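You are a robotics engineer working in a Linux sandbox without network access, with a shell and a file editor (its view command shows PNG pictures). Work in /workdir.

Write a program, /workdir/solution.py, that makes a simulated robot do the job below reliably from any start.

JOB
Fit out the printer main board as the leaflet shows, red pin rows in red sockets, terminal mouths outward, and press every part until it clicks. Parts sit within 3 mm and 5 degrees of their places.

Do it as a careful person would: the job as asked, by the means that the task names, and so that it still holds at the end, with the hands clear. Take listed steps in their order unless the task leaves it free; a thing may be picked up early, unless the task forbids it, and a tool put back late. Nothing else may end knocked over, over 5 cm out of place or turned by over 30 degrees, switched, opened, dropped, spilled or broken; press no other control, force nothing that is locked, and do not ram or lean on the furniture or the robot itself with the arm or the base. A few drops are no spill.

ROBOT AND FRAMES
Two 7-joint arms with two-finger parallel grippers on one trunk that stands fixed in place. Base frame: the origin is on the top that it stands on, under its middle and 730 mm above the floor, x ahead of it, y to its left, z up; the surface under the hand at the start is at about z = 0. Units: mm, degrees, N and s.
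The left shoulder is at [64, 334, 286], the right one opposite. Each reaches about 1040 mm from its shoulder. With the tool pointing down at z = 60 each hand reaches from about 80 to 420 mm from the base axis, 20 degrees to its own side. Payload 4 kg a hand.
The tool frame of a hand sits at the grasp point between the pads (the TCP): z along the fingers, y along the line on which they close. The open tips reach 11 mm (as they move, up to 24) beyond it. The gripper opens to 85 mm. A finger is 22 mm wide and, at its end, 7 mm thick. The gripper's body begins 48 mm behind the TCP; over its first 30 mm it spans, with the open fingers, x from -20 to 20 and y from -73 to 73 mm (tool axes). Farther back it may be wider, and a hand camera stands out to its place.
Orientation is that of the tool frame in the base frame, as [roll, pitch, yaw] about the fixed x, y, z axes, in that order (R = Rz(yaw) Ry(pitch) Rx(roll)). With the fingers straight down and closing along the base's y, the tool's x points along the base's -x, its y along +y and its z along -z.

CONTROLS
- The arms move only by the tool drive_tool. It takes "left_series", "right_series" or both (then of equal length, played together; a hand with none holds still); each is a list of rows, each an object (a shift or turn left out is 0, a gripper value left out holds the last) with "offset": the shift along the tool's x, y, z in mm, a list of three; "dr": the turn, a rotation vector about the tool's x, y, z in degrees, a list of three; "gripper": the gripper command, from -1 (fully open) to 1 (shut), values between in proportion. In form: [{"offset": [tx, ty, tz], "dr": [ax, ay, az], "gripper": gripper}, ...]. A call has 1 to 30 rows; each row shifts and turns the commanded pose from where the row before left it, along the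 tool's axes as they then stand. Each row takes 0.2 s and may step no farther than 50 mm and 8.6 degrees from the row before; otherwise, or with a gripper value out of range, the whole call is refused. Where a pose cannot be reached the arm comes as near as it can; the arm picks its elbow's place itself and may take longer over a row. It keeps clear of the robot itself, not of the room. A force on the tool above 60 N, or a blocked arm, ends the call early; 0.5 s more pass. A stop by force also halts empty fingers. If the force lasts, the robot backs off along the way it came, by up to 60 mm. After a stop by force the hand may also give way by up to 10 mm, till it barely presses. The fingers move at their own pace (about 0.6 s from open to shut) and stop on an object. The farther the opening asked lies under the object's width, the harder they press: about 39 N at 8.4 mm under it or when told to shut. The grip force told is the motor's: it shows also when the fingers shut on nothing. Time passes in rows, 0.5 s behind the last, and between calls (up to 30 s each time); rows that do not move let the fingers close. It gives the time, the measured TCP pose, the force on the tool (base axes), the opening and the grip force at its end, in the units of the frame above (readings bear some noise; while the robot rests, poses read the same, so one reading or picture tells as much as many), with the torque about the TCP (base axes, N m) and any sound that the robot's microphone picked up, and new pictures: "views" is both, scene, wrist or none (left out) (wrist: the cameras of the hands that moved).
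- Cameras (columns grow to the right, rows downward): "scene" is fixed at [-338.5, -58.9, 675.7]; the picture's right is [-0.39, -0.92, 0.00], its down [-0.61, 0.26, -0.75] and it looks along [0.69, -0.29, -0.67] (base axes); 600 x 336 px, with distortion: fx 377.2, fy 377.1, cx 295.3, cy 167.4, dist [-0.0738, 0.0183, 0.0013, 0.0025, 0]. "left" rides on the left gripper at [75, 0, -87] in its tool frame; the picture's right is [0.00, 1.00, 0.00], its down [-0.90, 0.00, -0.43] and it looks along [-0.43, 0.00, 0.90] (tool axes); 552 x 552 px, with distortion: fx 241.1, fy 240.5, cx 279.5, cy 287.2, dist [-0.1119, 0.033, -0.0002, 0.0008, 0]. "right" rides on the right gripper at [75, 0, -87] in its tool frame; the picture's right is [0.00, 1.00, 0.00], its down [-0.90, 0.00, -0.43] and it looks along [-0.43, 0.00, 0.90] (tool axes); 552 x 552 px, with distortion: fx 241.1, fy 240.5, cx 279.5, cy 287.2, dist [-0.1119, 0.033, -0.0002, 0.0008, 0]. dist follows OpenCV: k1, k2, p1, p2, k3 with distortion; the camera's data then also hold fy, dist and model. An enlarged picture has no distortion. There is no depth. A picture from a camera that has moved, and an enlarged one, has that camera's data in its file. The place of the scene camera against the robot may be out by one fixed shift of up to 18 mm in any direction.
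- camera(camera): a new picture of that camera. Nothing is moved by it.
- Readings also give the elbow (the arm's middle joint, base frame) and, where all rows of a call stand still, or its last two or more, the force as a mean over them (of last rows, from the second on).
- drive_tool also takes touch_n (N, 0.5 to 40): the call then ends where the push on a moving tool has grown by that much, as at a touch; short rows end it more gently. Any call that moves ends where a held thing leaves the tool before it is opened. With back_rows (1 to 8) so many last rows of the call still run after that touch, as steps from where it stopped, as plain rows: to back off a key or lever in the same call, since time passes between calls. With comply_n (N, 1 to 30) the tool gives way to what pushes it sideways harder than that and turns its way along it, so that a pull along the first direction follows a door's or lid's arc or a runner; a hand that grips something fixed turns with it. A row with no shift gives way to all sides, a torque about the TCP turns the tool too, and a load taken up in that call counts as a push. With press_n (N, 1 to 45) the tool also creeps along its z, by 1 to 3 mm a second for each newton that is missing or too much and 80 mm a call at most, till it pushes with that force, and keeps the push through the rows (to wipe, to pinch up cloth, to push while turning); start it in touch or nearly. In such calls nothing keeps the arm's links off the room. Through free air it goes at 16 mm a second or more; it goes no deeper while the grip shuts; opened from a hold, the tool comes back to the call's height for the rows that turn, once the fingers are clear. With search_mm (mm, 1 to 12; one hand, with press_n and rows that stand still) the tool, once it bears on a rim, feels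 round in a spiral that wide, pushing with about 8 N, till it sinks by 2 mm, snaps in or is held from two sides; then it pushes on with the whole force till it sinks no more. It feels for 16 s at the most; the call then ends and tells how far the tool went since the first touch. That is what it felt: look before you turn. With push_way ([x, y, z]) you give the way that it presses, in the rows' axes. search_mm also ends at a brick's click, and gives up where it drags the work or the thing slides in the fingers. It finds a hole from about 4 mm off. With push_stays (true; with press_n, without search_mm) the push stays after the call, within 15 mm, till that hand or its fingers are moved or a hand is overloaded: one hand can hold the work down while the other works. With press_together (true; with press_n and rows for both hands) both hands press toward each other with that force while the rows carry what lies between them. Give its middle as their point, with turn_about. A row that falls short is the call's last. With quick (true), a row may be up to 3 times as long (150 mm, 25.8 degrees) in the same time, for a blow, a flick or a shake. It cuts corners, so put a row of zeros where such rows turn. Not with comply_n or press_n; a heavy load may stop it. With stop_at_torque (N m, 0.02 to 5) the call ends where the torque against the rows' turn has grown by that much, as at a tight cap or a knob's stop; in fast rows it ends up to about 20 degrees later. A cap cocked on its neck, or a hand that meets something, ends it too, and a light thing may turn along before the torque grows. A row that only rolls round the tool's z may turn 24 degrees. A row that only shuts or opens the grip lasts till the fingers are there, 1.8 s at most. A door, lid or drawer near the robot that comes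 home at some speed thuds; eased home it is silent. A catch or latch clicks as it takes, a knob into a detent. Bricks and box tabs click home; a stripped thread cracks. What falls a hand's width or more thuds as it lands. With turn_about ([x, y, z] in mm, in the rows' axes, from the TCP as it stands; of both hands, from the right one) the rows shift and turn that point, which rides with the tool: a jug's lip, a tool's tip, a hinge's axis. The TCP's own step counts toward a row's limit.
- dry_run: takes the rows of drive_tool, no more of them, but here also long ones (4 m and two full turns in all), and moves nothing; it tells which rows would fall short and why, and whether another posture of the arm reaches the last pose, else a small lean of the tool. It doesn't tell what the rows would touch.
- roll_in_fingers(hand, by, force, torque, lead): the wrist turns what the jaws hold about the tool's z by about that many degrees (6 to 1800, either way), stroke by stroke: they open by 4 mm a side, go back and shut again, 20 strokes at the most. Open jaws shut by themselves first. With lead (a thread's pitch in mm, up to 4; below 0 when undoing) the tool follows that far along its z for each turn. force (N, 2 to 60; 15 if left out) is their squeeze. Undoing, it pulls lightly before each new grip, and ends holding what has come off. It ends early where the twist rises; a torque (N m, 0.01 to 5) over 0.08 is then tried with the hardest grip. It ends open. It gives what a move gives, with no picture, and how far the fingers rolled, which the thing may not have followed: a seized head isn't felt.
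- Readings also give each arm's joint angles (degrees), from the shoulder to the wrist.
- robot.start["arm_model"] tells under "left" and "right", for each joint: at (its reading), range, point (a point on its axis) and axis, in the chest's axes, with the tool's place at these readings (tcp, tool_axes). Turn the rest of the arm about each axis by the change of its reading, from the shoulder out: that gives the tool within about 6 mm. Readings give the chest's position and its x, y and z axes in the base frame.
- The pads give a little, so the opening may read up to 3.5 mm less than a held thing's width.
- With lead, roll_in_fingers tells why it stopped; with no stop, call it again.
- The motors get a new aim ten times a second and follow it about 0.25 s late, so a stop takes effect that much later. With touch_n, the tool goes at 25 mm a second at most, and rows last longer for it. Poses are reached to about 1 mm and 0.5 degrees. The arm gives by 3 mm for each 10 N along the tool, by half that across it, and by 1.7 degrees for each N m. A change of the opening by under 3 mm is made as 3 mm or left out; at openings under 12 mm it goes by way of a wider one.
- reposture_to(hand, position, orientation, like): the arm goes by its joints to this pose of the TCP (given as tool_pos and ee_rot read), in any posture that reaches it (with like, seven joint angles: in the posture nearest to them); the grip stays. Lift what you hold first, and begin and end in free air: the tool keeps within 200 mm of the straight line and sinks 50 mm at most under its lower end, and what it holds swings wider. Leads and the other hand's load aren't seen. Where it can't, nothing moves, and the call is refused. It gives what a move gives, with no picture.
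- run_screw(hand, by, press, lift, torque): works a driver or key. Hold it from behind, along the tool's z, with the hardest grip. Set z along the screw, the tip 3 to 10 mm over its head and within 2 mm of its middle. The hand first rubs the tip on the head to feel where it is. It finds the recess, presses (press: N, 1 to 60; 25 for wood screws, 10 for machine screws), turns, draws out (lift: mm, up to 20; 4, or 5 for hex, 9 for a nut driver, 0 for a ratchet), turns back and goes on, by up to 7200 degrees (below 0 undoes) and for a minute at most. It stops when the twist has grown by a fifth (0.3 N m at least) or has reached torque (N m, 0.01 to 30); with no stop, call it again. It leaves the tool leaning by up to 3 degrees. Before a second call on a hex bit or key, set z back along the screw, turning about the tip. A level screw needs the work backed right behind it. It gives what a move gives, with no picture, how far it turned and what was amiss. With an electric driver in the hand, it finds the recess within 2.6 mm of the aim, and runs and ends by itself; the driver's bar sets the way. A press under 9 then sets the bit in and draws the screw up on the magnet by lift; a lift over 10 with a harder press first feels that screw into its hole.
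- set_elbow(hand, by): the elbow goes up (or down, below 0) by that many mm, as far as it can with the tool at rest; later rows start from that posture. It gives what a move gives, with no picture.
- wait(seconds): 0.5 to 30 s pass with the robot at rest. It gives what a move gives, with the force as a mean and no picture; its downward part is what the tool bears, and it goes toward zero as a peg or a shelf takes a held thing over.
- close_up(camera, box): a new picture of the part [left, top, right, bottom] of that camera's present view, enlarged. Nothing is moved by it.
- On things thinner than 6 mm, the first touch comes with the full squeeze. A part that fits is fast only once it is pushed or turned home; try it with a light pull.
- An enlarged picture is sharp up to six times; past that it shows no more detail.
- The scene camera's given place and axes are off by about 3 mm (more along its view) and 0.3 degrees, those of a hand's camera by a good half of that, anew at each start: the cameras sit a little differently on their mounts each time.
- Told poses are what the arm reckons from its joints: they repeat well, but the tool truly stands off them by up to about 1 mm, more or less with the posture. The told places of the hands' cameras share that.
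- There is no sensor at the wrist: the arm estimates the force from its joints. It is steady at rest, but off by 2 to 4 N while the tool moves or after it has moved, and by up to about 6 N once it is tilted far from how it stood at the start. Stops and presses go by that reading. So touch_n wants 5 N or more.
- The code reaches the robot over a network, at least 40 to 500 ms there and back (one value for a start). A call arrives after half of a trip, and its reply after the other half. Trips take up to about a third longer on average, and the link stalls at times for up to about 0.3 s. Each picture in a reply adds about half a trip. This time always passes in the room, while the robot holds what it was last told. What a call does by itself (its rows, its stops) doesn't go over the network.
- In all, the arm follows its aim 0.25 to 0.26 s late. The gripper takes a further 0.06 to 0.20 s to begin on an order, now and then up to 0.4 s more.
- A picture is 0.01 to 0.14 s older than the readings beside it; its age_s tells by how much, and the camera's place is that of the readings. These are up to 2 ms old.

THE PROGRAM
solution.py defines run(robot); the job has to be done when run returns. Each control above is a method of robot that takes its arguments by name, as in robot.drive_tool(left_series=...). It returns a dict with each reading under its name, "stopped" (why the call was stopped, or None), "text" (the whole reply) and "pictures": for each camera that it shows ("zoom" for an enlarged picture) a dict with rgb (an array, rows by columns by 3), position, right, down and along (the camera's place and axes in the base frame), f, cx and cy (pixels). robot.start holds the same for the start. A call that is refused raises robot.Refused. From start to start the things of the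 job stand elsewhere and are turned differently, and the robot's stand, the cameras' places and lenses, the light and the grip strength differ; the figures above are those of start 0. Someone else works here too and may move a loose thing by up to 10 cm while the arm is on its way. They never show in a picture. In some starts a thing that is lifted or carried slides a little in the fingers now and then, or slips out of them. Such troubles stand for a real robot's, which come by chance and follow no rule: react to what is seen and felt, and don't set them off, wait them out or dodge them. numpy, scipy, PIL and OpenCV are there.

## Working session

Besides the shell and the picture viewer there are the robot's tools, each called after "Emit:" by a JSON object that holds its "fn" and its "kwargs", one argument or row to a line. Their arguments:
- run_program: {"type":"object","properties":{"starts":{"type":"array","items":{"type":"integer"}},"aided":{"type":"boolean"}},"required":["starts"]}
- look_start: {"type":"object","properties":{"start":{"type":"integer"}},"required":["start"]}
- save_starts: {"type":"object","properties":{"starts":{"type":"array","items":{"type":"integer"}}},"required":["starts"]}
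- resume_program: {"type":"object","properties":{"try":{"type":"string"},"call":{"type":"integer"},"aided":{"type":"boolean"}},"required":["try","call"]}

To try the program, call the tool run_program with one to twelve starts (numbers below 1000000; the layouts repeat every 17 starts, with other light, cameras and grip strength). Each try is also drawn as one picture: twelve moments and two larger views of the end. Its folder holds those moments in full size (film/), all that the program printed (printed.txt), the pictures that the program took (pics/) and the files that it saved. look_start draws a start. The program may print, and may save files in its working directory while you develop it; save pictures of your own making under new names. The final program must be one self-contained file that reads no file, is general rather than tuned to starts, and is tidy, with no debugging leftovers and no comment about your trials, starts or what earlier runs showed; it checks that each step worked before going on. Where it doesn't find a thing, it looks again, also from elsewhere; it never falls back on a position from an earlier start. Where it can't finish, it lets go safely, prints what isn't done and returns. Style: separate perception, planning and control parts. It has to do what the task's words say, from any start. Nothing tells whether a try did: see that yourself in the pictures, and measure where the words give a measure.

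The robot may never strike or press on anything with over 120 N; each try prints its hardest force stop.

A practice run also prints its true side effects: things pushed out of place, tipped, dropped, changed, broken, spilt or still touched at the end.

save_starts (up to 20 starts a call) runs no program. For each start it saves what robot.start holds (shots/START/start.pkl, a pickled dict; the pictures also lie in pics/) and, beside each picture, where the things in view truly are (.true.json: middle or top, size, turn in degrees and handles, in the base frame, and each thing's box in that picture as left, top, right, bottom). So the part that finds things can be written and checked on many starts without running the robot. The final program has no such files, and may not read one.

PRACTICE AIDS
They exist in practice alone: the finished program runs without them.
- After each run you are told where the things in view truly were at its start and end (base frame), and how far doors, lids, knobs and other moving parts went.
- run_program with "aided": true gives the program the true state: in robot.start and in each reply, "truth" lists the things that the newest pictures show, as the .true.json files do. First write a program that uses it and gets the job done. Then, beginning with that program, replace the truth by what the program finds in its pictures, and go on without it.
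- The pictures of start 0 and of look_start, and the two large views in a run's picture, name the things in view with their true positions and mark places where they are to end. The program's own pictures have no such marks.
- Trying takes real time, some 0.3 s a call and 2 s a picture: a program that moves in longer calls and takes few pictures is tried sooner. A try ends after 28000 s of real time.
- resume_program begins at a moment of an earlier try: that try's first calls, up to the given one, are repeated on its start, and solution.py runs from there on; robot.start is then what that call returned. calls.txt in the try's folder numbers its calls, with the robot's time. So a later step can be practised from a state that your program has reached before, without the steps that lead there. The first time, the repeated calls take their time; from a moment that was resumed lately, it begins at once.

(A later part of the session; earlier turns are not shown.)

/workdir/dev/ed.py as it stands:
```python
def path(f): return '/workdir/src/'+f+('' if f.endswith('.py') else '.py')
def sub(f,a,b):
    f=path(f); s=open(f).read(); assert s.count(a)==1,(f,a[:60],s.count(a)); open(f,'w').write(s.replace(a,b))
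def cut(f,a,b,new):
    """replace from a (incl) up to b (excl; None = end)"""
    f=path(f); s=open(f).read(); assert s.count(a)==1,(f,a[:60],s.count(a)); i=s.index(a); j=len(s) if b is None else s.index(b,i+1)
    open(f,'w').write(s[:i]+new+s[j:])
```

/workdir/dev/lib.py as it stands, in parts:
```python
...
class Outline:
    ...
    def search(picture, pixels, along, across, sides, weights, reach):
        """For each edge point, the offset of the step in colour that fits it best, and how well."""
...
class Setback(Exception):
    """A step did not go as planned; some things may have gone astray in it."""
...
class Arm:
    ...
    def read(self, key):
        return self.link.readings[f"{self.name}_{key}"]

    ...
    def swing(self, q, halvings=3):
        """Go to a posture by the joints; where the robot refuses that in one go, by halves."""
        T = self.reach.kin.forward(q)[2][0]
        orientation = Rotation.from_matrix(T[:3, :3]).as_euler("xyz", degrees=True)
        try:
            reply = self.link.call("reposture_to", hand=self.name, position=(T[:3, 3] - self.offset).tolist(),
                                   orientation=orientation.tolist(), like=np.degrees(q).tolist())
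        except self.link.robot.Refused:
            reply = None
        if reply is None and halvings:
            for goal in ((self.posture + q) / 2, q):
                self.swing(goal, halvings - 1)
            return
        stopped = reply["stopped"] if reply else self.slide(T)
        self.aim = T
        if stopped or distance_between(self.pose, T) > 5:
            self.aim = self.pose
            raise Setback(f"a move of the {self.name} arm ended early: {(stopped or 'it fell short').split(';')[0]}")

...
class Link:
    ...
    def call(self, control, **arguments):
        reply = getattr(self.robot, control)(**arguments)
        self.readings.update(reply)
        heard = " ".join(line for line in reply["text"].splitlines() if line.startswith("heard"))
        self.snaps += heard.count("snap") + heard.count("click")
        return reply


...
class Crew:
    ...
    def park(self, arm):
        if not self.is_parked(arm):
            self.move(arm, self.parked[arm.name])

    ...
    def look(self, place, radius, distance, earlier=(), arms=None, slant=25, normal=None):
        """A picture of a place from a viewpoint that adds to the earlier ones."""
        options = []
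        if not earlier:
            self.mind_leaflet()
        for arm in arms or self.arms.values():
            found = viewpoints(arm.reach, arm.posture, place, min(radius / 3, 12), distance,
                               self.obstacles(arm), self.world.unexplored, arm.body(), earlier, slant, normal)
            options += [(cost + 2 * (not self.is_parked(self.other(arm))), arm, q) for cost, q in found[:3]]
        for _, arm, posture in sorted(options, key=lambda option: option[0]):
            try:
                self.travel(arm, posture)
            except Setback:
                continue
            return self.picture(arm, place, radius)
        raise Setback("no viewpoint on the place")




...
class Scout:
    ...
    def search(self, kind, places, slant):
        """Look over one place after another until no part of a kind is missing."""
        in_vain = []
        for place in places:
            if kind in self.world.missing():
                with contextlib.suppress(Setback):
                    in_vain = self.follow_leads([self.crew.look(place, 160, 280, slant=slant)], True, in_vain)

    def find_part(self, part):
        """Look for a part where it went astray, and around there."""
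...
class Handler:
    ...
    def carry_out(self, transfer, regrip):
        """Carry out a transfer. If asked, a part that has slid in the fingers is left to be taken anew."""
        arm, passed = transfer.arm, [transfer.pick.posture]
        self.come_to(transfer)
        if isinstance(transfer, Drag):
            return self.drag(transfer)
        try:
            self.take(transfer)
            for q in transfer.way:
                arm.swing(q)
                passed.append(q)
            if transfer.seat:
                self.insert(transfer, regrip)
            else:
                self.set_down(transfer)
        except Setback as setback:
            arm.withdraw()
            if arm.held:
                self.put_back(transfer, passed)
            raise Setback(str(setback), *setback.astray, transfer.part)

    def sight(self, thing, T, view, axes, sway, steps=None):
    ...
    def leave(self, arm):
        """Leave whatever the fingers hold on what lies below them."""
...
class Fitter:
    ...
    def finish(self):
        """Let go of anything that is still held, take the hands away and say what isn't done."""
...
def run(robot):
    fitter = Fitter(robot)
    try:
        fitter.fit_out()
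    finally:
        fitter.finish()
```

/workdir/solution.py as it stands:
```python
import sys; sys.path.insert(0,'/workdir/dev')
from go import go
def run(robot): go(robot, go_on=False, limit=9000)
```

```bash
cd /workdir/dev; cat > e15.py <<'EOF'
from ed import *
sub('60_arm','''        except self.link.robot.Refused:
            reply = None''','''        except Setback:
            reply = None''')
sub('60_arm','''        reply = getattr(self.robot, control)(**arguments)
''','''        try:
            reply = getattr(self.robot, control)(**arguments)
        except self.robot.Refused as refusal:
            raise Setback(f"a call of {control} was refused: {refusal}") from refusal
''')
sub('90_job','''            if arm.held:
                self.handler.leave(arm)
            with contextlib.suppress(Setback):
                self.crew.park(arm)''','''            with contextlib.suppress(Setback):
                if arm.held:
                    self.handler.leave(arm)
                self.crew.park(arm)''')
sub('90_job','''    finally:
        fitter.finish()''','''    except Exception as error:
        print(f"Stopped early: {error!r}.")
    fitter.finish()''')
EOF
python3 e15.py; cd ..; cat > dev/build.py <<'EOF'
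import glob,sys,re
src='\n\n\n'.join(open(f).read().strip('\n') for f in sorted(glob.glob('/workdir/src/*.py')))+'\n'
src=re.sub(r'\n{4,}','\n\n\n',src)
open('/workdir/dev/lib.py','w').write(src)
if len(sys.argv)>1: open('/workdir/solution.py','w').write(src)
EOF
cp solution.py dev/stub.py; python3 dev/build.py x; python3 - <<'EOF'
import ast,re,builtins
s=open('/workdir/solution.py').read(); t=ast.parse(s)
print(len(s.splitlines()),'lines; longest',max(map(len,s.splitlines())))
# unused top-level names / methods
names=[n.name for n in ast.walk(t) if isinstance(n,(ast.FunctionDef,ast.ClassDef))]
for n in t.body:
    if isinstance(n,ast.Assign):
        names+=[x.id for tg in n.targets for x in ast.walk(tg) if isinstance(x,ast.Name)]
print('unused',[n for n in set(names) if len(re.findall(r'\b'+n+r'\b',s))<2])
print([l for l in s.splitlines() if re.search(r'open\(|pickle|imwrite|truth|TODO|debug|trial|start \d',l)])
import importlib.util
sp=importlib.util.spec_from_file_location('sol','/workdir/solution.py'); m=importlib.util.module_from_spec(sp); sp.loader.exec_module(m)
import symtable
def walk(tb):
    for sy in tb.get_symbols():
        if sy.is_global() and sy.is_referenced() and not hasattr(m,sy.get_name()) and not hasattr(builtins,sy.get_name()): print('undefined',sy.get_name(),tb.get_name())
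    for c in tb.get_children(): walk(c)
walk(symtable.symtable(s,'s','exec'))
EOF
grep -n "^# [A-Z]" solution.py; sed -n 1,112p src/25_fit.py | head -120
```

```text
3040 lines; longest 139
unused ['run', '__add__', '__len__']
['        yield from ((LAST_RESORT, self.into_the_open(part, LAST_RESORT)) for part in parts)', '        yield from ((2.4 * LAST_RESORT, self.into_the_open(thing, 2.4 * LAST_RESORT)) for thing in neighbours)', '    def into_the_open(self, part, extra):']
undefined way top
undefined spin top
undefined piece top
undefined x top
undefined place top
undefined seat top
undefined v top
undefined u top
12:# Geometry
263:# What is known beforehand: the robot and its cell
330:# What is known beforehand: the kit and the leaflet's steps
471:# Perception: pictures and colours
581:# Perception: the pose of a known shape
1043:# Perception: the bench as a whole
1214:# Perception: what is known of the bench
1346:# Planning: kinematics
1416:# Planning: collision-free postures and paths
1607:# Planning: where to look from
1668:# Planning: grips
1852:# Planning: transfers
2199:# Control: one arm
2379:# Control: the two arms together
2465:# Control: looking for things
2632:# Control: handling one part
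2952:# Control: the job
# ======================================================================
# Perception: the pose of a known shape
# ======================================================================

WORTH = {BLACK: (1, 1.2), GREY: (0.1, 0.6), WHITE: (0.2, 1)}     # of a pixel that has, or lacks, such a common colour


def nudged(T, step, about):
    """The pose T, shifted by step[:3] and turned by the rotation vector step[3:] about a point."""
    R = Rotation.from_rotvec(step[3:]).as_matrix()
    return frame(R, step[:3] + about - R @ about) @ T


class Evidence:
    """For each pixel of a view near a place, how much it speaks for each colour of a shape."""

    def __init__(self, view, shape, place, others=Boxes()):
        self.view, self.shape = view, shape
        self.scale = float(view.scale(place))
        self.grain = max(1.0, self.scale * shape.radius / 50)
        self.corner = view.project(place) - 100 * self.grain
        grid = (self.corner + np.stack(np.meshgrid(np.arange(201), np.arange(201)), -1) * self.grain).astype(np.float32)
        rgb = cv2.remap(cv2.GaussianBlur(view.smooth, (0, 0), self.grain / 3), grid, None, cv2.INTER_LINEAR)
        hidden = view.covered(view.fingers + others)
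        known = cv2.remap((~hidden).astype(np.uint8), grid, None, cv2.INTER_NEAREST) > 0
        known[[0, -1]] = known[:, [0, -1]] = False
        self.weights = np.zeros((WHITE + 1, 201, 201), np.float32)
        self.likeness = np.zeros((WHITE + 1, 201, 201), np.float32)
        for colour in set(shape.colours):
            like = likeness(rgb, colour)
            for_it, against = WORTH.get(colour, (2, 2))
            self.likeness[colour] = np.where(known, like, np.nan)
            self.weights[colour] = known * (like * for_it - (1 - like) * against)

    def blurred(self, millimetres):
        sigma = millimetres * self.scale / self.grain
        return np.array([cv2.GaussianBlur(w, (0, 0), sigma) if w.any() else w for w in self.weights])

    def patch(self, colour, place, radius):
        """The pixel in the middle of a colour's patch of about a radius near a place, and the patch's area."""
        like, cells = np.nan_to_num(self.likeness[colour]), np.stack(np.meshgrid(np.arange(201), np.arange(201)), -1)
        middle, cell = (self.view.project(place) - self.corner) / self.grain, self.grain / self.scale
        for _ in range(8):
            mass = like * (np.linalg.norm(cells - middle, axis=2) * cell < radius) + 1e-9
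            middle = np.tensordot(mass, cells, 2) / mass.sum()
        return self.corner + middle * self.grain, mass.sum() * cell ** 2

    def showing(self, rotations, places):
        """How large each point of the shape's skin shows, for many rotations and places."""
        _, areas, _, shows = self.shape.skin
        toward = (unit(self.view.eye - places)[..., None, :] @ rotations)[:, 0].astype(np.float32)
        return np.maximum(toward @ areas.T.astype(np.float32), 0) * shows[np.argmax(toward @ DIRECTIONS.T, axis=1)]

    def scores(self, weights, rotations, places):
        """How well the shape explains the view, for many rotations and places of its middle."""
        points, _, colours, _ = self.shape.skin
        view, seen = self.view, self.showing(rotations, places)
        R = (view.pose[:3, :3].T @ rotations).astype(np.float32)
        middle = view.local(places).astype(np.float32)
        p = R @ (points - self.shape.middle).T.astype(np.float32) + middle[..., None]
        scale = np.float32(view.f) / np.maximum(p[:, 2], 10)
        u, v = (np.clip((p[:, i] * scale + np.float32(view.centre[i] - self.corner[i])) / np.float32(self.grain) + 0.5,
                        0, 200).astype(np.int32) for i in (0, 1))
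        return np.sum(weights.ravel()[(colours * 201 + v) * 201 + u] * seen * scale ** 2, axis=1) / self.scale ** 2

    def verdict(self, T, blockers):
        """The exact score of one pose, and the share of its visible surface that has the right colour."""
        cells = np.stack(np.meshgrid(np.arange(201), np.arange(201)), -1).reshape(-1, 2)
        pixels = self.corner + cells * self.grain
        near = np.linalg.norm(pixels - self.view.project(apply(T, self.shape.middle)), axis=1)
        some = near < self.shape.radius * self.scale * 1.1
        cells, rays = cells[some], self.view.rays(pixels[some])
        ranges, colours = self.shape.first_hits(apply(inverse(T), self.view.eye), rays @ T[:3, :3])
        hit = colours != OPEN
        if len(blockers):
            hit[hit] = blockers.entries(self.view.eye, rays[hit]).min(axis=1) > ranges[hit] - 0.8
        index = colours[hit], cells[hit, 1], cells[hit, 0]
        like = self.likeness[index]
        like = like[np.isfinite(like)]
        return self.weights[index].sum() * (self.grain / self.scale) ** 2, like.mean() if len(like) > 30 else np.nan


def centred_on(colour, shape, evidence, rotations, place):
    """For each rotation, where the shape's middle is if its colour makes the patch that is seen near a place."""
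    points, _, colours, _ = shape.skin
    own = points[colours == colour] - shape.middle
    radius = 1.1 * np.linalg.norm(own - own.mean(axis=0), axis=1).max()
    A, b = np.eye(3) * 0.01, np.tile(place * 0.01, (len(rotations), 1))
    for e in evidence:
        pixel, area = e.patch(colour, place, radius)
        if area > 6:
            seen = e.showing(rotations, place)[:, colours == colour] + 1e-6
            offsets = (rotations @ (seen @ own / seen.sum(axis=1, keepdims=True))[..., None])[..., 0]
            across = np.eye(3) - np.outer(*[e.view.rays(pixel)] * 2)
            A, b = A + across, b + (e.view.eye - offsets) @ across
    return b @ np.linalg.inv(A)


def scored(evidence, weights, R, p):
    """How well a shape explains all views, for many rotations and places of its middle."""
    return np.concatenate([sum(e.scores(w, R[i:i + 600], p[i:i + 600]) for e, w in zip(evidence, weights))
                           for i in range(0, len(R), 600)])


def distinct(kind, R, p, score, count, degrees):
    """The best of some rotations and places that differ from each other."""
    kept, left = [], np.argsort(-score)
    while len(kept) < count and len(left):
        kept.append(left[0])
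        nearness = np.einsum("nij,kij->nk", R[left], R[left[0]] @ np.array(kind.alike)).max(axis=1)
        apart = np.linalg.norm(p[left] - p[left[0]], axis=1) > kind.shape.radius / 3
        left = left[(nearness < 1 + 2 * np.cos(np.radians(degrees))) | apart]
```

Emit:
{"fn": "run_program", "kwargs": {
  "starts": [1020,1022,1026,1028,1034,1033,1036,1031,1027,1035,1023,1024],
  "aided": false
}}

```text
start 1020: the program ran to its end; ended at 1879 s after 730 calls; force stops 0; side effects: none; picture: runs/027_start1020/film.png
truly, at the start (base frame, mm): printer main board middle [263.0, -249.0, 39.0], turned -45.0 degrees; stepper driver middle [228.0, -79.0, 19.0], turned -162.0 degrees; stepper driver middle [211.0, -18.0, 7.0], turned -24.0 degrees; stepper driver middle [209.0, -110.0, 23.0], turned -45.0 degrees; stepper driver middle [35.0, -202.0, 11.0], turned 105.0 degrees; stepper driver middle [169.0, 15.0, 11.0], turned 43.0 degrees; radio module middle [105.0, -28.0, 19.0], turned -9.0 degrees; board fuse middle [205.0, -341.0, 14.0], turned -173.0 degrees; board fuse middle [327.0, -176.0, 14.0], turned 143.0 degrees; terminal block middle [303.0, -386.0, 19.0], turned 43.0 degrees; terminal block middle [339.0, -335.0, 19.0], turned -79.0 degrees; fan bridge middle [81.0, -180.0, 26.0], turned -45.0 degrees; driver fan middle [227.0, -397.0, 15.0], turned -52.0 degrees; main board leaflet middle [470.0, -93.0, 133.0], turned -50.0 degrees
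truly, at the end (base frame, mm): printer main board middle [262.0, -250.0, 39.0], turned -46.0 degrees; stepper driver middle [280.0, -233.0, 36.0], turned -46.0 degrees; stepper driver middle [296.0, -250.0, 36.0], turned -46.0 degrees; stepper driver middle [246.0, -198.0, 36.0], turned -46.0 degrees; stepper driver middle [313.0, -267.0, 36.0], turned -46.0 degrees; stepper driver middle [263.0, -216.0, 36.0], turned -46.0 degrees; radio module middle [211.0, -234.0, 31.0], turned -45.0 degrees; board fuse middle [246.0, -260.0, 33.0], turned -46.0 degrees; board fuse middle [265.0, -279.0, 33.0], turned -46.0 degrees; terminal block middle [240.0, -283.0, 34.0], turned -46.0 degrees; terminal block middle [275.0, -310.0, 34.0], turned -46.0 degrees; fan bridge middle [280.0, -233.0, 61.0], turned 134.0 degrees; driver fan middle [280.0, -233.0, 68.0], turned 45.0 degrees; main board leaflet middle [470.0, -93.0, 133.0], turned -50.0 degrees
Setback: a move of the left arm ended early: stopped (left hand): the held thing left the tool.
Setback: a move of the left arm ended early: stopped (left hand): the held thing left the tool.
Setback: the fan does not show in the fingers as it was taken.
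Setback: the fan does not show in the fingers as it was taken.
All parts are fitted.

start 1022: the program ran to its end; ended at 1903 s after 888 calls; force stops 0; side effects: none; picture: runs/027_start1022/film.png
truly, at the start (base frame, mm): printer main board middle [263.0, -249.0, 39.0], turned -45.0 degrees; stepper driver middle [156.0, -158.0, 19.0], turned -132.0 degrees; stepper driver middle [253.0, -85.0, 12.0], turned 45.0 degrees; stepper driver middle [222.0, -134.0, 19.0], turned -164.0 degrees; stepper driver middle [152.0, -77.0, 19.0], turned -147.0 degrees; stepper driver middle [174.0, -123.0, 19.0], turned -86.0 degrees; radio module middle [301.0, -151.0, 19.0], turned 123.0 degrees; board fuse middle [412.0, -314.0, 14.0], turned -123.0 degrees; board fuse middle [230.0, -418.0, 2.0], turned 38.0 degrees; terminal block middle [416.0, -233.0, 11.0], turned 153.0 degrees; terminal block middle [247.0, -381.0, 19.0], turned 76.0 degrees; fan bridge middle [81.0, -180.0, 26.0], turned -45.0 degrees; driver fan middle [150.0, -313.0, 17.0], turned 145.0 degrees; main board leaflet middle [437.0, -79.0, 133.0], turned -48.0 degrees; small work board middle [248.0, -247.0, 11.0], turned -45.0 degrees
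truly, at the end (base frame, mm): printer main board middle [264.0, -250.0, 39.0], turned -46.0 degrees; stepper driver middle [314.0, -267.0, 36.0], turned -46.0 degrees; stepper driver middle [247.0, -199.0, 36.0], turned -46.0 degrees; stepper driver middle [264.0, -216.0, 36.0], turned -46.0 degrees; stepper driver middle [298.0, -250.0, 36.0], turned -46.0 degrees; stepper driver middle [281.0, -233.0, 36.0], turned -46.0 degrees; radio module middle [212.0, -234.0, 31.0], turned -46.0 degrees; board fuse middle [246.0, -259.0, 33.0], turned -46.0 degrees; board fuse middle [265.0, -279.0, 33.0], turned -46.0 degrees; terminal block middle [240.0, -283.0, 34.0], turned -46.0 degrees; terminal block middle [275.0, -311.0, 34.0], turned -46.0 degrees; fan bridge middle [281.0, -233.0, 61.0], turned 134.0 degrees; driver fan middle [281.0, -233.0, 68.0], turned -136.0 degrees; main board leaflet middle [441.0, -68.0, 133.0], turned -46.0 degrees
Setback: the stepper driver is not where it was.
Setback: a move of the left arm ended early: stopped (left hand): the held thing left the tool.
Setback: a move of the left arm ended early: stopped (left hand): the held thing left the tool.
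Setback: the radio module is not where it was.
Setback: the yellow fuse is not where it was.
Setback: a move of the right arm ended early: stopped (right hand): the held thing left the tool.
All parts are fitted.

start 1026: the program ran to its end; ended at 1244 s after 564 calls; force stops 0; side effects: none; picture: runs/027_start1026/film.png
truly, at the start (base frame, mm): printer main board middle [263.0, -249.0, 39.0], turned -45.0 degrees; stepper driver middle [139.0, -290.0, 19.0], turned 81.0 degrees; stepper driver middle [122.0, 8.0, 12.0], turned 142.0 degrees; stepper driver middle [176.0, -67.0, 19.0], turned -75.0 degrees; stepper driver middle [143.0, -147.0, 19.0], turned -57.0 degrees; stepper driver middle [276.0, -131.0, 19.0], turned 54.0 degrees; radio module middle [183.0, -120.0, 19.0], turned -59.0 degrees; board fuse middle [399.0, -353.0, 14.0], turned -160.0 degrees; board fuse middle [343.0, -171.0, 2.0], turned 116.0 degrees; terminal block middle [262.0, -426.0, 14.0], turned 100.0 degrees; terminal block middle [230.0, -356.0, 19.0], turned -29.0 degrees; fan bridge middle [81.0, -180.0, 26.0], turned -45.0 degrees; driver fan middle [357.0, -326.0, 19.0], turned 63.0 degrees; main board leaflet middle [445.0, -79.0, 133.0], turned -49.0 degrees; small work board middle [247.0, -247.0, 11.0], turned -45.0 degrees
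truly, at the end (base frame, mm): printer main board middle [265.0, -252.0, 39.0], turned -45.0 degrees; stepper driver middle [265.0, -218.0, 36.0], turned -46.0 degrees; stepper driver middle [248.0, -201.0, 36.0], turned -45.0 degrees; stepper driver middle [282.0, -235.0, 36.0], turned -45.0 degrees; stepper driver middle [299.0, -252.0, 36.0], turned -45.0 degrees; stepper driver middle [316.0, -270.0, 36.0], turned -45.0 degrees; radio module middle [213.0, -237.0, 31.0], turned -45.0 degrees; board fuse middle [248.0, -262.0, 34.0], turned -45.0 degrees; board fuse middle [267.0, -281.0, 33.0], turned -45.0 degrees; terminal block middle [242.0, -286.0, 34.0], turned -45.0 degrees; terminal block middle [277.0, -313.0, 34.0], turned -45.0 degrees; fan bridge middle [282.0, -235.0, 61.0], turned 134.0 degrees; driver fan middle [282.0, -235.0, 68.0], turned 44.0 degrees; main board leaflet middle [445.0, -79.0, 133.0], turned -49.0 degrees
All parts are fitted.

start 1028: the program ran to its end; ended at 1439 s after 649 calls; force stops 0; side effects: none; picture: runs/027_start1028/film.png
truly, at the start (base frame, mm): printer main board middle [263.0, -249.0, 39.0], turned -45.0 degrees; stepper driver middle [189.0, -93.0, 19.0], turned -18.0 degrees; stepper driver middle [122.0, -10.0, 19.0], turned 30.0 degrees; stepper driver middle [-3.0, -212.0, 7.0], turned -129.0 degrees; stepper driver middle [307.0, -129.0, 11.0], turned -8.0 degrees; stepper driver middle [213.0, -131.0, 19.0], turned -147.0 degrees; radio module middle [143.0, -127.0, 19.0], turned -75.0 degrees; board fuse middle [384.0, -254.0, 14.0], turned 124.0 degrees; board fuse middle [236.0, -352.0, 14.0], turned 156.0 degrees; terminal block middle [366.0, -305.0, 19.0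], turned 141.0 degrees; terminal block middle [181.0, -398.0, 7.0], turned -79.0 degrees; fan bridge middle [81.0, -180.0, 26.0], turned -45.0 degrees; driver fan middle [301.0, -399.0, 19.0], turned -7.0 degrees; main board leaflet middle [477.0, -117.0, 133.0], turned -42.0 degrees; small work board middle [248.0, -247.0, 11.0], turned -45.0 degrees
truly, at the end (base frame, mm): printer main board middle [265.0, -252.0, 39.0], turned -46.0 degrees; stepper driver middle [282.0, -235.0, 36.0], turned -46.0 degrees; stepper driver middle [249.0, -201.0, 36.0], turned -46.0 degrees; stepper driver middle [265.0, -218.0, 36.0], turned -46.0 degrees; stepper driver middle [299.0, -252.0, 36.0], turned -46.0 degrees; stepper driver middle [315.0, -270.0, 36.0], turned -46.0 degrees; radio module middle [213.0, -237.0, 31.0], turned -46.0 degrees; board fuse middle [248.0, -261.0, 33.0], turned -46.0 degrees; board fuse middle [267.0, -281.0, 33.0], turned -46.0 degrees; terminal block middle [242.0, -286.0, 34.0], turned -46.0 degrees; terminal block middle [277.0, -313.0, 34.0], turned -44.0 degrees; fan bridge middle [282.0, -235.0, 61.0], turned -46.0 degrees; driver fan middle [282.0, -235.0, 68.0], turned 44.0 degrees; main board leaflet middle [477.0, -117.0, 133.0], turned -42.0 degrees
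All parts are fitted.

start 1034: the program ran to its end; ended at 1666 s after 759 calls; force stops 0; side effects: none; picture: runs/027_start1034/film.png
truly, at the start (base frame, mm): printer main board middle [298.0, -229.0, 39.0], turned -45.0 degrees; stepper driver middle [167.0, 35.0, 13.0], turned 135.0 degrees; stepper driver middle [189.0, -266.0, 19.0], turned 165.0 degrees; stepper driver middle [187.0, -11.0, 19.0], turned -20.0 degrees; stepper driver middle [247.0, -59.0, 19.0], turned -143.0 degrees; stepper driver middle [311.0, -72.0, 7.0], turned 46.0 degrees; radio module middle [198.0, -136.0, 19.0], turned -45.0 degrees; board fuse middle [353.0, -334.0, 14.0], turned 105.0 degrees; board fuse middle [230.0, -292.0, 14.0], turned 153.0 degrees; terminal block middle [374.0, -181.0, 19.0], turned -107.0 degrees; terminal block middle [214.0, -357.0, 7.0], turned 166.0 degrees; fan bridge middle [116.0, -160.0, 26.0], turned -45.0 degrees; driver fan middle [261.0, -393.0, 14.0], turned -76.0 degrees; main board leaflet middle [489.0, -90.0, 133.0], turned -43.0 degrees; small work board middle [282.0, -228.0, 11.0], turned -45.0 degrees
truly, at the end (base frame, mm): printer main board middle [295.0, -261.0, 39.0], turned -36.0 degrees; stepper driver middle [348.0, -270.0, 36.0], turned -36.0 degrees; stepper driver middle [329.0, -256.0, 36.0], turned -36.0 degrees; stepper driver middle [290.0, -228.0, 36.0], turned -36.0 degrees; stepper driver middle [309.0, -242.0, 36.0], turned -36.0 degrees; stepper driver middle [270.0, -214.0, 36.0], turned -36.0 degrees; radio module middle [242.0, -255.0, 31.0], turned -36.0 degrees; board fuse middle [280.0, -274.0, 33.0], turned -36.0 degrees; board fuse middle [302.0, -290.0, 33.0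], turned -36.0 degrees; terminal block middle [278.0, -298.0, 34.0], turned -36.0 degrees; terminal block middle [317.0, -319.0, 34.0], turned -36.0 degrees; fan bridge middle [309.0, -242.0, 61.0], turned 144.0 degrees; driver fan middle [309.0, -242.0, 68.0], turned -36.0 degrees; main board leaflet middle [492.0, -88.0, 133.0], turned -43.0 degrees
Setback: the main board is not where it was.
Setback: the red fuse is not where it was.
Setback: the red fuse is not where it was.
Setback: the red fuse is not where it was.
Setback: the red fuse is not where it was.
All parts are fitted.

start 1033: the program ran to its end; ended at 1720 s after 761 calls; force stops 0; side effects: none; picture: runs/027_start1033/film.png
truly, at the start (base frame, mm): printer main board middle [234.0, -451.0, 33.0], turned -41.0 degrees; stepper driver middle [165.0, 12.0, 11.0], turned 44.0 degrees; stepper driver middle [303.0, -151.0, 19.0], turned 64.0 degrees; stepper driver middle [178.0, -263.0, 19.0], turned -67.0 degrees; stepper driver middle [60.0, -223.0, 11.0], turned 98.0 degrees; radio module middle [215.0, -92.0, 19.0], turned -78.0 degrees; board fuse middle [250.0, -308.0, 14.0], turned -102.0 degrees; board fuse middle [320.0, -243.0, 14.0], turned -39.0 degrees; terminal block middle [368.0, -256.0, 19.0], turned 2.0 degrees; terminal block middle [165.0, -344.0, 7.0], turned -177.0 degrees; fan bridge middle [85.0, -176.0, 26.0], turned -45.0 degrees; driver fan middle [293.0, -370.0, 19.0], turned -145.0 degrees; main board leaflet middle [422.0, -82.0, 133.0], turned -46.0 degrees; small work board middle [251.0, -244.0, 11.0], turned -45.0 degrees
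truly, at the end (base frame, mm): printer main board middle [233.0, -451.0, 33.0], turned -42.0 degrees; stepper driver middle [214.0, -401.0, 33.0], turned -42.0 degrees; stepper driver middle [285.0, -465.0, 33.0], turned -42.0 degrees; stepper driver middle [232.0, -417.0, 33.0], turned -42.0 degrees; stepper driver middle [249.0, -433.0, 33.0], turned -42.0 degrees; radio module middle [182.0, -438.0, 23.0], turned -42.0 degrees; board fuse middle [217.0, -461.0, 25.0], turned -42.0 degrees; board fuse middle [238.0, -480.0, 26.0], turned -42.0 degrees; terminal block middle [213.0, -486.0, 24.0], turned -42.0 degrees; terminal block middle [250.0, -511.0, 25.0], turned -42.0 degrees; fan bridge middle [247.0, -435.0, 58.0], turned 138.0 degrees; driver fan middle [247.0, -436.0, 65.0], turned 138.0 degrees; main board leaflet middle [425.0, -80.0, 133.0], turned -47.0 degrees
Setback: a move of the left arm ended early: stopped (left hand): the held thing left the tool.
Setback: a move of the left arm ended early: stopped (left hand): the held thing left the tool.
All parts are fitted.

start 1036: the program ran to its end; ended at 1502 s after 692 calls; force stops 0; side effects: none; picture: runs/027_start1036/film.png
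truly, at the start (base frame, mm): printer main board middle [203.0, -421.0, 33.0], turned 134.0 degrees; stepper driver middle [178.0, -31.0, 19.0], turned -152.0 degrees; stepper driver middle [105.0, -57.0, 19.0], turned -8.0 degrees; stepper driver middle [142.0, -74.0, 19.0], turned -147.0 degrees; stepper driver middle [252.0, -126.0, 19.0], turned -34.0 degrees; stepper driver middle [139.0, 45.0, 9.0], turned 112.0 degrees; radio module middle [207.0, -177.0, 19.0], turned -122.0 degrees; board fuse middle [372.0, -324.0, 14.0], turned -54.0 degrees; board fuse middle [334.0, -239.0, 14.0], turned 125.0 degrees; terminal block middle [228.0, -281.0, 19.0], turned 39.0 degrees; terminal block middle [469.0, -299.0, 12.0], turned 32.0 degrees; fan bridge middle [81.0, -180.0, 26.0], turned -45.0 degrees; driver fan middle [302.0, -366.0, 19.0], turned -107.0 degrees; main board leaflet middle [443.0, -95.0, 133.0], turned -45.0 degrees; small work board middle [248.0, -247.0, 11.0], turned -45.0 degrees
truly, at the end (base frame, mm): printer main board middle [206.0, -424.0, 33.0], turned 135.0 degrees; stepper driver middle [172.0, -423.0, 27.0], turned 135.0 degrees; stepper driver middle [155.0, -406.0, 27.0], turned 135.0 degrees; stepper driver middle [223.0, -474.0, 27.0], turned 135.0 degrees; stepper driver middle [189.0, -440.0, 27.0], turned 135.0 degrees; radio module middle [258.0, -438.0, 29.0], turned 135.0 degrees; board fuse middle [224.0, -414.0, 30.0], turned -45.0 degrees; board fuse middle [204.0, -394.0, 30.0], turned -45.0 degrees; terminal block middle [229.0, -389.0, 33.0], turned 135.0 degrees; terminal block middle [193.0, -362.0, 33.0], turned 134.0 degrees; fan bridge middle [187.0, -442.0, 52.0], turned -45.0 degrees; driver fan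 middle [186.0, -443.0, 60.0], turned -135.0 degrees; main board leaflet middle [443.0, -95.0, 133.0], turned -45.0 degrees
All parts are fitted.

start 1031: the program ran to its end; ended at 1571 s after 664 calls; force stops 0; side effects: none; picture: runs/027_start1031/film.png
truly, at the start (base frame, mm): printer main board middle [279.0, -194.0, 39.0], turned 133.0 degrees; stepper driver middle [144.0, 36.0, 9.0], turned 67.0 degrees; stepper driver middle [137.0, -27.0, 19.0], turned -58.0 degrees; stepper driver middle [184.0, -115.0, 19.0], turned 0.0 degrees; stepper driver middle [124.0, -134.0, 19.0], turned -46.0 degrees; stepper driver middle [175.0, -44.0, 19.0], turned -124.0 degrees; radio module middle [165.0, -279.0, 19.0], turned 30.0 degrees; board fuse middle [204.0, -256.0, 14.0], turned 31.0 degrees; board fuse middle [207.0, -382.0, 2.0], turned -158.0 degrees; terminal block middle [226.0, -337.0, 19.0], turned -75.0 degrees; terminal block middle [332.0, -293.0, 19.0], turned 30.0 degrees; fan bridge middle [81.0, -180.0, 26.0], turned -45.0 degrees; driver fan middle [233.0, -439.0, 7.0], turned -176.0 degrees; main board leaflet middle [457.0, -101.0, 133.0], turned -45.0 degrees
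truly, at the end (base frame, mm): printer main board middle [281.0, -198.0, 39.0], turned 133.0 degrees; stepper driver middle [247.0, -197.0, 36.0], turned 133.0 degrees; stepper driver middle [263.0, -214.0, 36.0], turned 133.0 degrees; stepper driver middle [230.0, -179.0, 36.0], turned 133.0 degrees; stepper driver middle [295.0, -250.0, 36.0], turned 133.0 degrees; stepper driver middle [279.0, -232.0, 36.0], turned 133.0 degrees; radio module middle [331.0, -215.0, 31.0], turned 132.0 degrees; board fuse middle [298.0, -189.0, 33.0], turned 133.0 degrees; board fuse middle [280.0, -169.0, 33.0], turned 133.0 degrees; terminal block middle [305.0, -165.0, 34.0], turned 133.0 degrees; terminal block middle [270.0, -137.0, 34.0], turned 133.0 degrees; fan bridge middle [263.0, -214.0, 61.0], turned -47.0 degrees; driver fan middle [263.0, -214.0, 68.0], turned 133.0 degrees; main board leaflet middle [457.0, -101.0, 133.0], turned -45.0 degrees
All parts are fitted.

start 1027: the program ran to its end; ended at 1372 s after 645 calls; force stops 0; side effects: none; picture: runs/027_start1027/film.png
truly, at the start (base frame, mm): printer main board middle [272.0, -236.0, 39.0], turned -45.0 degrees; stepper driver middle [148.0, -138.0, 19.0], turned 54.0 degrees; stepper driver middle [93.0, -251.0, 9.0], turned -32.0 degrees; stepper driver middle [131.0, 21.0, 11.0], turned -96.0 degrees; stepper driver middle [179.0, -56.0, 19.0], turned -156.0 degrees; stepper driver middle [16.0, -179.0, 7.0], turned 145.0 degrees; radio module middle [241.0, -94.0, 19.0], turned -147.0 degrees; board fuse middle [341.0, -185.0, 14.0], turned -78.0 degrees; board fuse middle [375.0, -346.0, 14.0], turned 115.0 degrees; terminal block middle [165.0, -365.0, 7.0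], turned -85.0 degrees; terminal block middle [206.0, -412.0, 7.0], turned 28.0 degrees; fan bridge middle [90.0, -168.0, 26.0], turned -45.0 degrees; driver fan middle [244.0, -354.0, 19.0], turned -25.0 degrees; main board leaflet middle [435.0, -53.0, 133.0], turned -38.0 degrees
truly, at the end (base frame, mm): printer main board middle [274.0, -236.0, 39.0], turned -45.0 degrees; stepper driver middle [257.0, -185.0, 36.0], turned -45.0 degrees; stepper driver middle [274.0, -202.0, 36.0], turned -45.0 degrees; stepper driver middle [307.0, -236.0, 36.0], turned -45.0 degrees; stepper driver middle [291.0, -219.0, 36.0], turned -45.0 degrees; stepper driver middle [324.0, -253.0, 36.0], turned -45.0 degrees; radio module middle [222.0, -221.0, 31.0], turned -45.0 degrees; board fuse middle [257.0, -246.0, 33.0], turned -45.0 degrees; board fuse middle [275.0, -264.0, 33.0], turned -45.0 degrees; terminal block middle [251.0, -270.0, 34.0], turned -45.0 degrees; terminal block middle [286.0, -296.0, 34.0], turned -46.0 degrees; fan bridge middle [291.0, -219.0, 61.0], turned 135.0 degrees; driver fan middle [291.0, -219.0, 68.0], turned 135.0 degrees; main board leaflet middle [435.0, -53.0, 133.0], turned -38.0 degrees
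All parts are fitted.

start 1035: the program ran to its end; ended at 1927 s after 766 calls; force stops 0; side effects: none; picture: runs/027_start1035/film.png
truly, at the start (base frame, mm): printer main board middle [263.0, -249.0, 39.0], turned -45.0 degrees; stepper driver middle [111.0, -40.0, 19.0], turned -4.0 degrees; stepper driver middle [159.0, 20.0, 7.0], turned 13.0 degrees; stepper driver middle [275.0, -112.0, 11.0], turned 44.0 degrees; stepper driver middle [174.0, -104.0, 19.0], turned 37.0 degrees; stepper driver middle [86.0, -87.0, 19.0], turned -55.0 degrees; radio module middle [173.0, -41.0, 19.0], turned 116.0 degrees; board fuse middle [401.0, -226.0, 2.0], turned 20.0 degrees; board fuse middle [366.0, -372.0, 14.0], turned 20.0 degrees; terminal block middle [341.0, -200.0, 19.0], turned 104.0 degrees; terminal block middle [218.0, -434.0, 7.0], turned -83.0 degrees; fan bridge middle [81.0, -180.0, 26.0], turned -45.0 degrees; driver fan middle [280.0, -482.0, 7.0], turned 18.0 degrees; main board leaflet middle [510.0, -177.0, 133.0], turned -46.0 degrees
truly, at the end (base frame, mm): printer main board middle [265.0, -252.0, 39.0], turned -45.0 degrees; stepper driver middle [265.0, -218.0, 36.0], turned -45.0 degrees; stepper driver middle [299.0, -252.0, 36.0], turned -45.0 degrees; stepper driver middle [316.0, -269.0, 36.0], turned -45.0 degrees; stepper driver middle [248.0, -201.0, 36.0], turned -45.0 degrees; stepper driver middle [282.0, -235.0, 36.0], turned -45.0 degrees; radio module middle [213.0, -237.0, 31.0], turned -45.0 degrees; board fuse middle [248.0, -262.0, 33.0], turned 135.0 degrees; board fuse middle [268.0, -281.0, 33.0], turned -45.0 degrees; terminal block middle [243.0, -286.0, 34.0], turned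 -45.0 degrees; terminal block middle [278.0, -313.0, 34.0], turned -45.0 degrees; fan bridge middle [282.0, -235.0, 61.0], turned 135.0 degrees; driver fan middle [282.0, -235.0, 68.0], turned 45.0 degrees
Setback: the red fuse did not come along with the finger tips.
Setback: the red fuse did not come along with the finger tips.
Setback: the red fuse did not come along with the finger tips.
Setback: the red fuse did not come along with the finger tips.
Setback: the red fuse did not come along with the finger tips.
All parts are fitted.

start 1023: the program ran to its end; ended at 1524 s after 652 calls; force stops 0; side effects: none; picture: runs/027_start1023/film.png
truly, at the start (base frame, mm): printer main board middle [263.0, -249.0, 39.0], turned -45.0 degrees; stepper driver middle [105.0, -8.0, 11.0], turned -99.0 degrees; stepper driver middle [226.0, -107.0, 19.0], turned 160.0 degrees; stepper driver middle [201.0, -36.0, 12.0], turned 55.0 degrees; stepper driver middle [127.0, -89.0, 19.0], turned 147.0 degrees; stepper driver middle [173.0, 8.0, 9.0], turned 20.0 degrees; radio module middle [162.0, -148.0, 19.0], turned -83.0 degrees; board fuse middle [321.0, -186.0, 14.0], turned -50.0 degrees; board fuse middle [232.0, -326.0, 14.0], turned -131.0 degrees; terminal block middle [326.0, -411.0, 19.0], turned 127.0 degrees; terminal block middle [157.0, -374.0, 7.0], turned 90.0 degrees; fan bridge middle [81.0, -180.0, 26.0], turned -45.0 degrees; driver fan middle [232.0, -447.0, 7.0], turned -70.0 degrees; main board leaflet middle [467.0, -137.0, 133.0], turned -42.0 degrees
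truly, at the end (base frame, mm): printer main board middle [263.0, -251.0, 39.0], turned -45.0 degrees; stepper driver middle [314.0, -268.0, 36.0], turned -45.0 degrees; stepper driver middle [280.0, -234.0, 36.0], turned -45.0 degrees; stepper driver middle [246.0, -200.0, 36.0], turned -45.0 degrees; stepper driver middle [263.0, -217.0, 36.0], turned -45.0 degrees; stepper driver middle [297.0, -251.0, 36.0], turned -45.0 degrees; radio module middle [212.0, -236.0, 31.0], turned -45.0 degrees; board fuse middle [247.0, -261.0, 33.0], turned -45.0 degrees; board fuse middle [231.0, -331.0, 14.0], turned -140.0 degrees; terminal block middle [326.0, -411.0, 19.0], turned 127.0 degrees; terminal block middle [157.0, -374.0, 7.0], turned 90.0 degrees; fan bridge middle [81.0, -181.0, 26.0], turned -45.0 degrees; driver fan middle [232.0, -447.0, 7.0], turned -70.0 degrees
Setback: a move of the left arm ended early: stopped (left hand): the held thing left the tool.
Setback: the yellow fuse did not come along with the finger tips.
Setback: the yellow fuse did not come along with the finger tips.
Setback: the yellow fuse did not come along with the finger tips.
Setback: the yellow fuse did not come along with the finger tips.
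Setback: the yellow fuse did not come along with the finger tips.
Setback: the yellow fuse did not come along with the finger tips.
Setback: the yellow fuse did not come along with the finger tips.
Setback: the yellow fuse did not come along with the finger tips.
Setback: the yellow fuse did not come along with the finger tips.
Setback: the yellow fuse did not come along with the finger tips.
Setback: the yellow fuse did not come along with the finger tips.
Setback: the yellow fuse did not come along with the finger tips.
Not fitted: yellow fuse, green terminal, orange terminal, fan bridge, fan.

start 1024: the program ran to its end; ended at 1551 s after 715 calls; force stops 0; side effects: none; picture: runs/027_start1024/film.png
truly, at the start (base frame, mm): printer main board middle [256.0, -239.0, 39.0], turned -46.0 degrees; stepper driver middle [110.0, -28.0, 19.0], turned -165.0 degrees; stepper driver middle [167.0, -50.0, 19.0], turned 5.0 degrees; stepper driver middle [159.0, 48.0, 7.0], turned 102.0 degrees; radio module middle [106.0, -96.0, 19.0], turned -117.0 degrees; board fuse middle [406.0, -305.0, 14.0], turned -63.0 degrees; board fuse middle [339.0, -319.0, 14.0], turned 60.0 degrees; terminal block middle [250.0, -350.0, 19.0], turned -146.0 degrees; terminal block middle [371.0, -248.0, 19.0], turned -117.0 degrees; fan bridge middle [76.0, -168.0, 26.0], turned -46.0 degrees; driver fan middle [260.0, -435.0, 15.0], turned -32.0 degrees; main board leaflet middle [437.0, -77.0, 133.0], turned -43.0 degrees; small work board middle [241.0, -238.0, 11.0], turned -46.0 degrees
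truly, at the end (base frame, mm): printer main board middle [258.0, -242.0, 39.0], turned -46.0 degrees; stepper driver middle [292.0, -243.0, 36.0], turned -47.0 degrees; stepper driver middle [276.0, -226.0, 36.0], turned -46.0 degrees; stepper driver middle [259.0, -208.0, 36.0], turned -46.0 degrees; stepper driver middle [309.0, -261.0, 36.0], turned -47.0 degrees; stepper driver middle [243.0, -191.0, 36.0], turned -46.0 degrees; radio module middle [207.0, -227.0, 31.0], turned -46.0 degrees; board fuse middle [241.0, -252.0, 33.0], turned 134.0 degrees; board fuse middle [260.0, -272.0, 33.0], turned -46.0 degrees; terminal block middle [235.0, -276.0, 34.0], turned -46.0 degrees; terminal block middle [270.0, -303.0, 34.0], turned -46.0 degrees; fan bridge middle [276.0, -226.0, 61.0], turned 134.0 degrees; driver fan middle [276.0, -226.0, 68.0], turned -46.0 degrees; main board leaflet middle [437.0, -77.0, 133.0], turned -43.0 degrees
Setback: the red fuse is not where it was.
All parts are fitted.
```

```bash
cd /workdir; cp solution.py dev/solution_027.py; ls runs/027_start1023; tail -n 75 runs/027_start1023/calls.txt | cut -c1-230 | head -50; cat dev/t76.py
```

```text
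calls.txt
film
film.png
pics
printed.txt
solution.py
574 1357.4 s reposture_to
575 1358.5 s reposture_to
576 1358.8 s close_up
577 1359.4 s camera
578 1369.0 s reposture_to
579 1369.4 s camera
580 1372.2 s reposture_to
581 1372.5 s close_up
582 1374.6 s reposture_to
583 1375.7 s drive_tool
584 1377.7 s drive_tool
585 1380.8 s drive_tool
586 1382.7 s drive_tool
587 1384.3 s drive_tool
588 1384.6 s camera
589 1389.0 s reposture_to
590 1390.1 s reposture_to
591 1390.4 s close_up
592 1391.0 s camera
593 1400.6 s reposture_to
594 1400.9 s camera
595 1403.9 s reposture_to
596 1404.2 s close_up
597 1406.5 s reposture_to
598 1407.7 s drive_tool
599 1409.9 s drive_tool
600 1412.9 s drive_tool
601 1414.7 s drive_tool
602 1416.3 s drive_tool
603 1416.6 s camera
604 1420.9 s reposture_to
605 1422.0 s reposture_to
606 1422.3 s close_up
607 1423.0 s camera
608 1431.3 s reposture_to
609 1431.6 s camera
610 1434.3 s reposture_to
611 1434.6 s close_up
612 1436.8 s reposture_to
613 1437.8 s drive_tool
614 1439.8 s drive_tool
615 1443.1 s drive_tool
616 1445.0 s drive_tool
617 1446.6 s drive_tool
618 1446.9 s camera
619 1451.0 s reposture_to
620 1452.1 s reposture_to
621 1452.4 s close_up
622 1453.0 s camera
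623 1462.4 s reposture_to
import glob,re,numpy as np
for d in sorted(glob.glob('/workdir/runs/02[345]_start*')):
    L=open(d+'/trace.txt').read().splitlines()
    for i,l in enumerate(L):
        if 'PLAN' in l and 'DRAG' in l:
            res=''; 
            for j in range(i+1,min(i+40,len(L))):
                if 'PLAN' in L[j]: break
                if 'press_n' in L[j] and '->' in L[j]:
                    t=next((x for x in L[j:j+8] if '# track' in x),''); res=L[j].split('->')[1][:52]+' | '+re.sub(r'.*step (\[.*?\]) (\[.*?\]).*',r'\1 \2',t)
            print(d[-11:].replace('_start',' '),re.sub(r'.*fuse t|.*terminal t|.*driver t','t',l)[:70],res)
```

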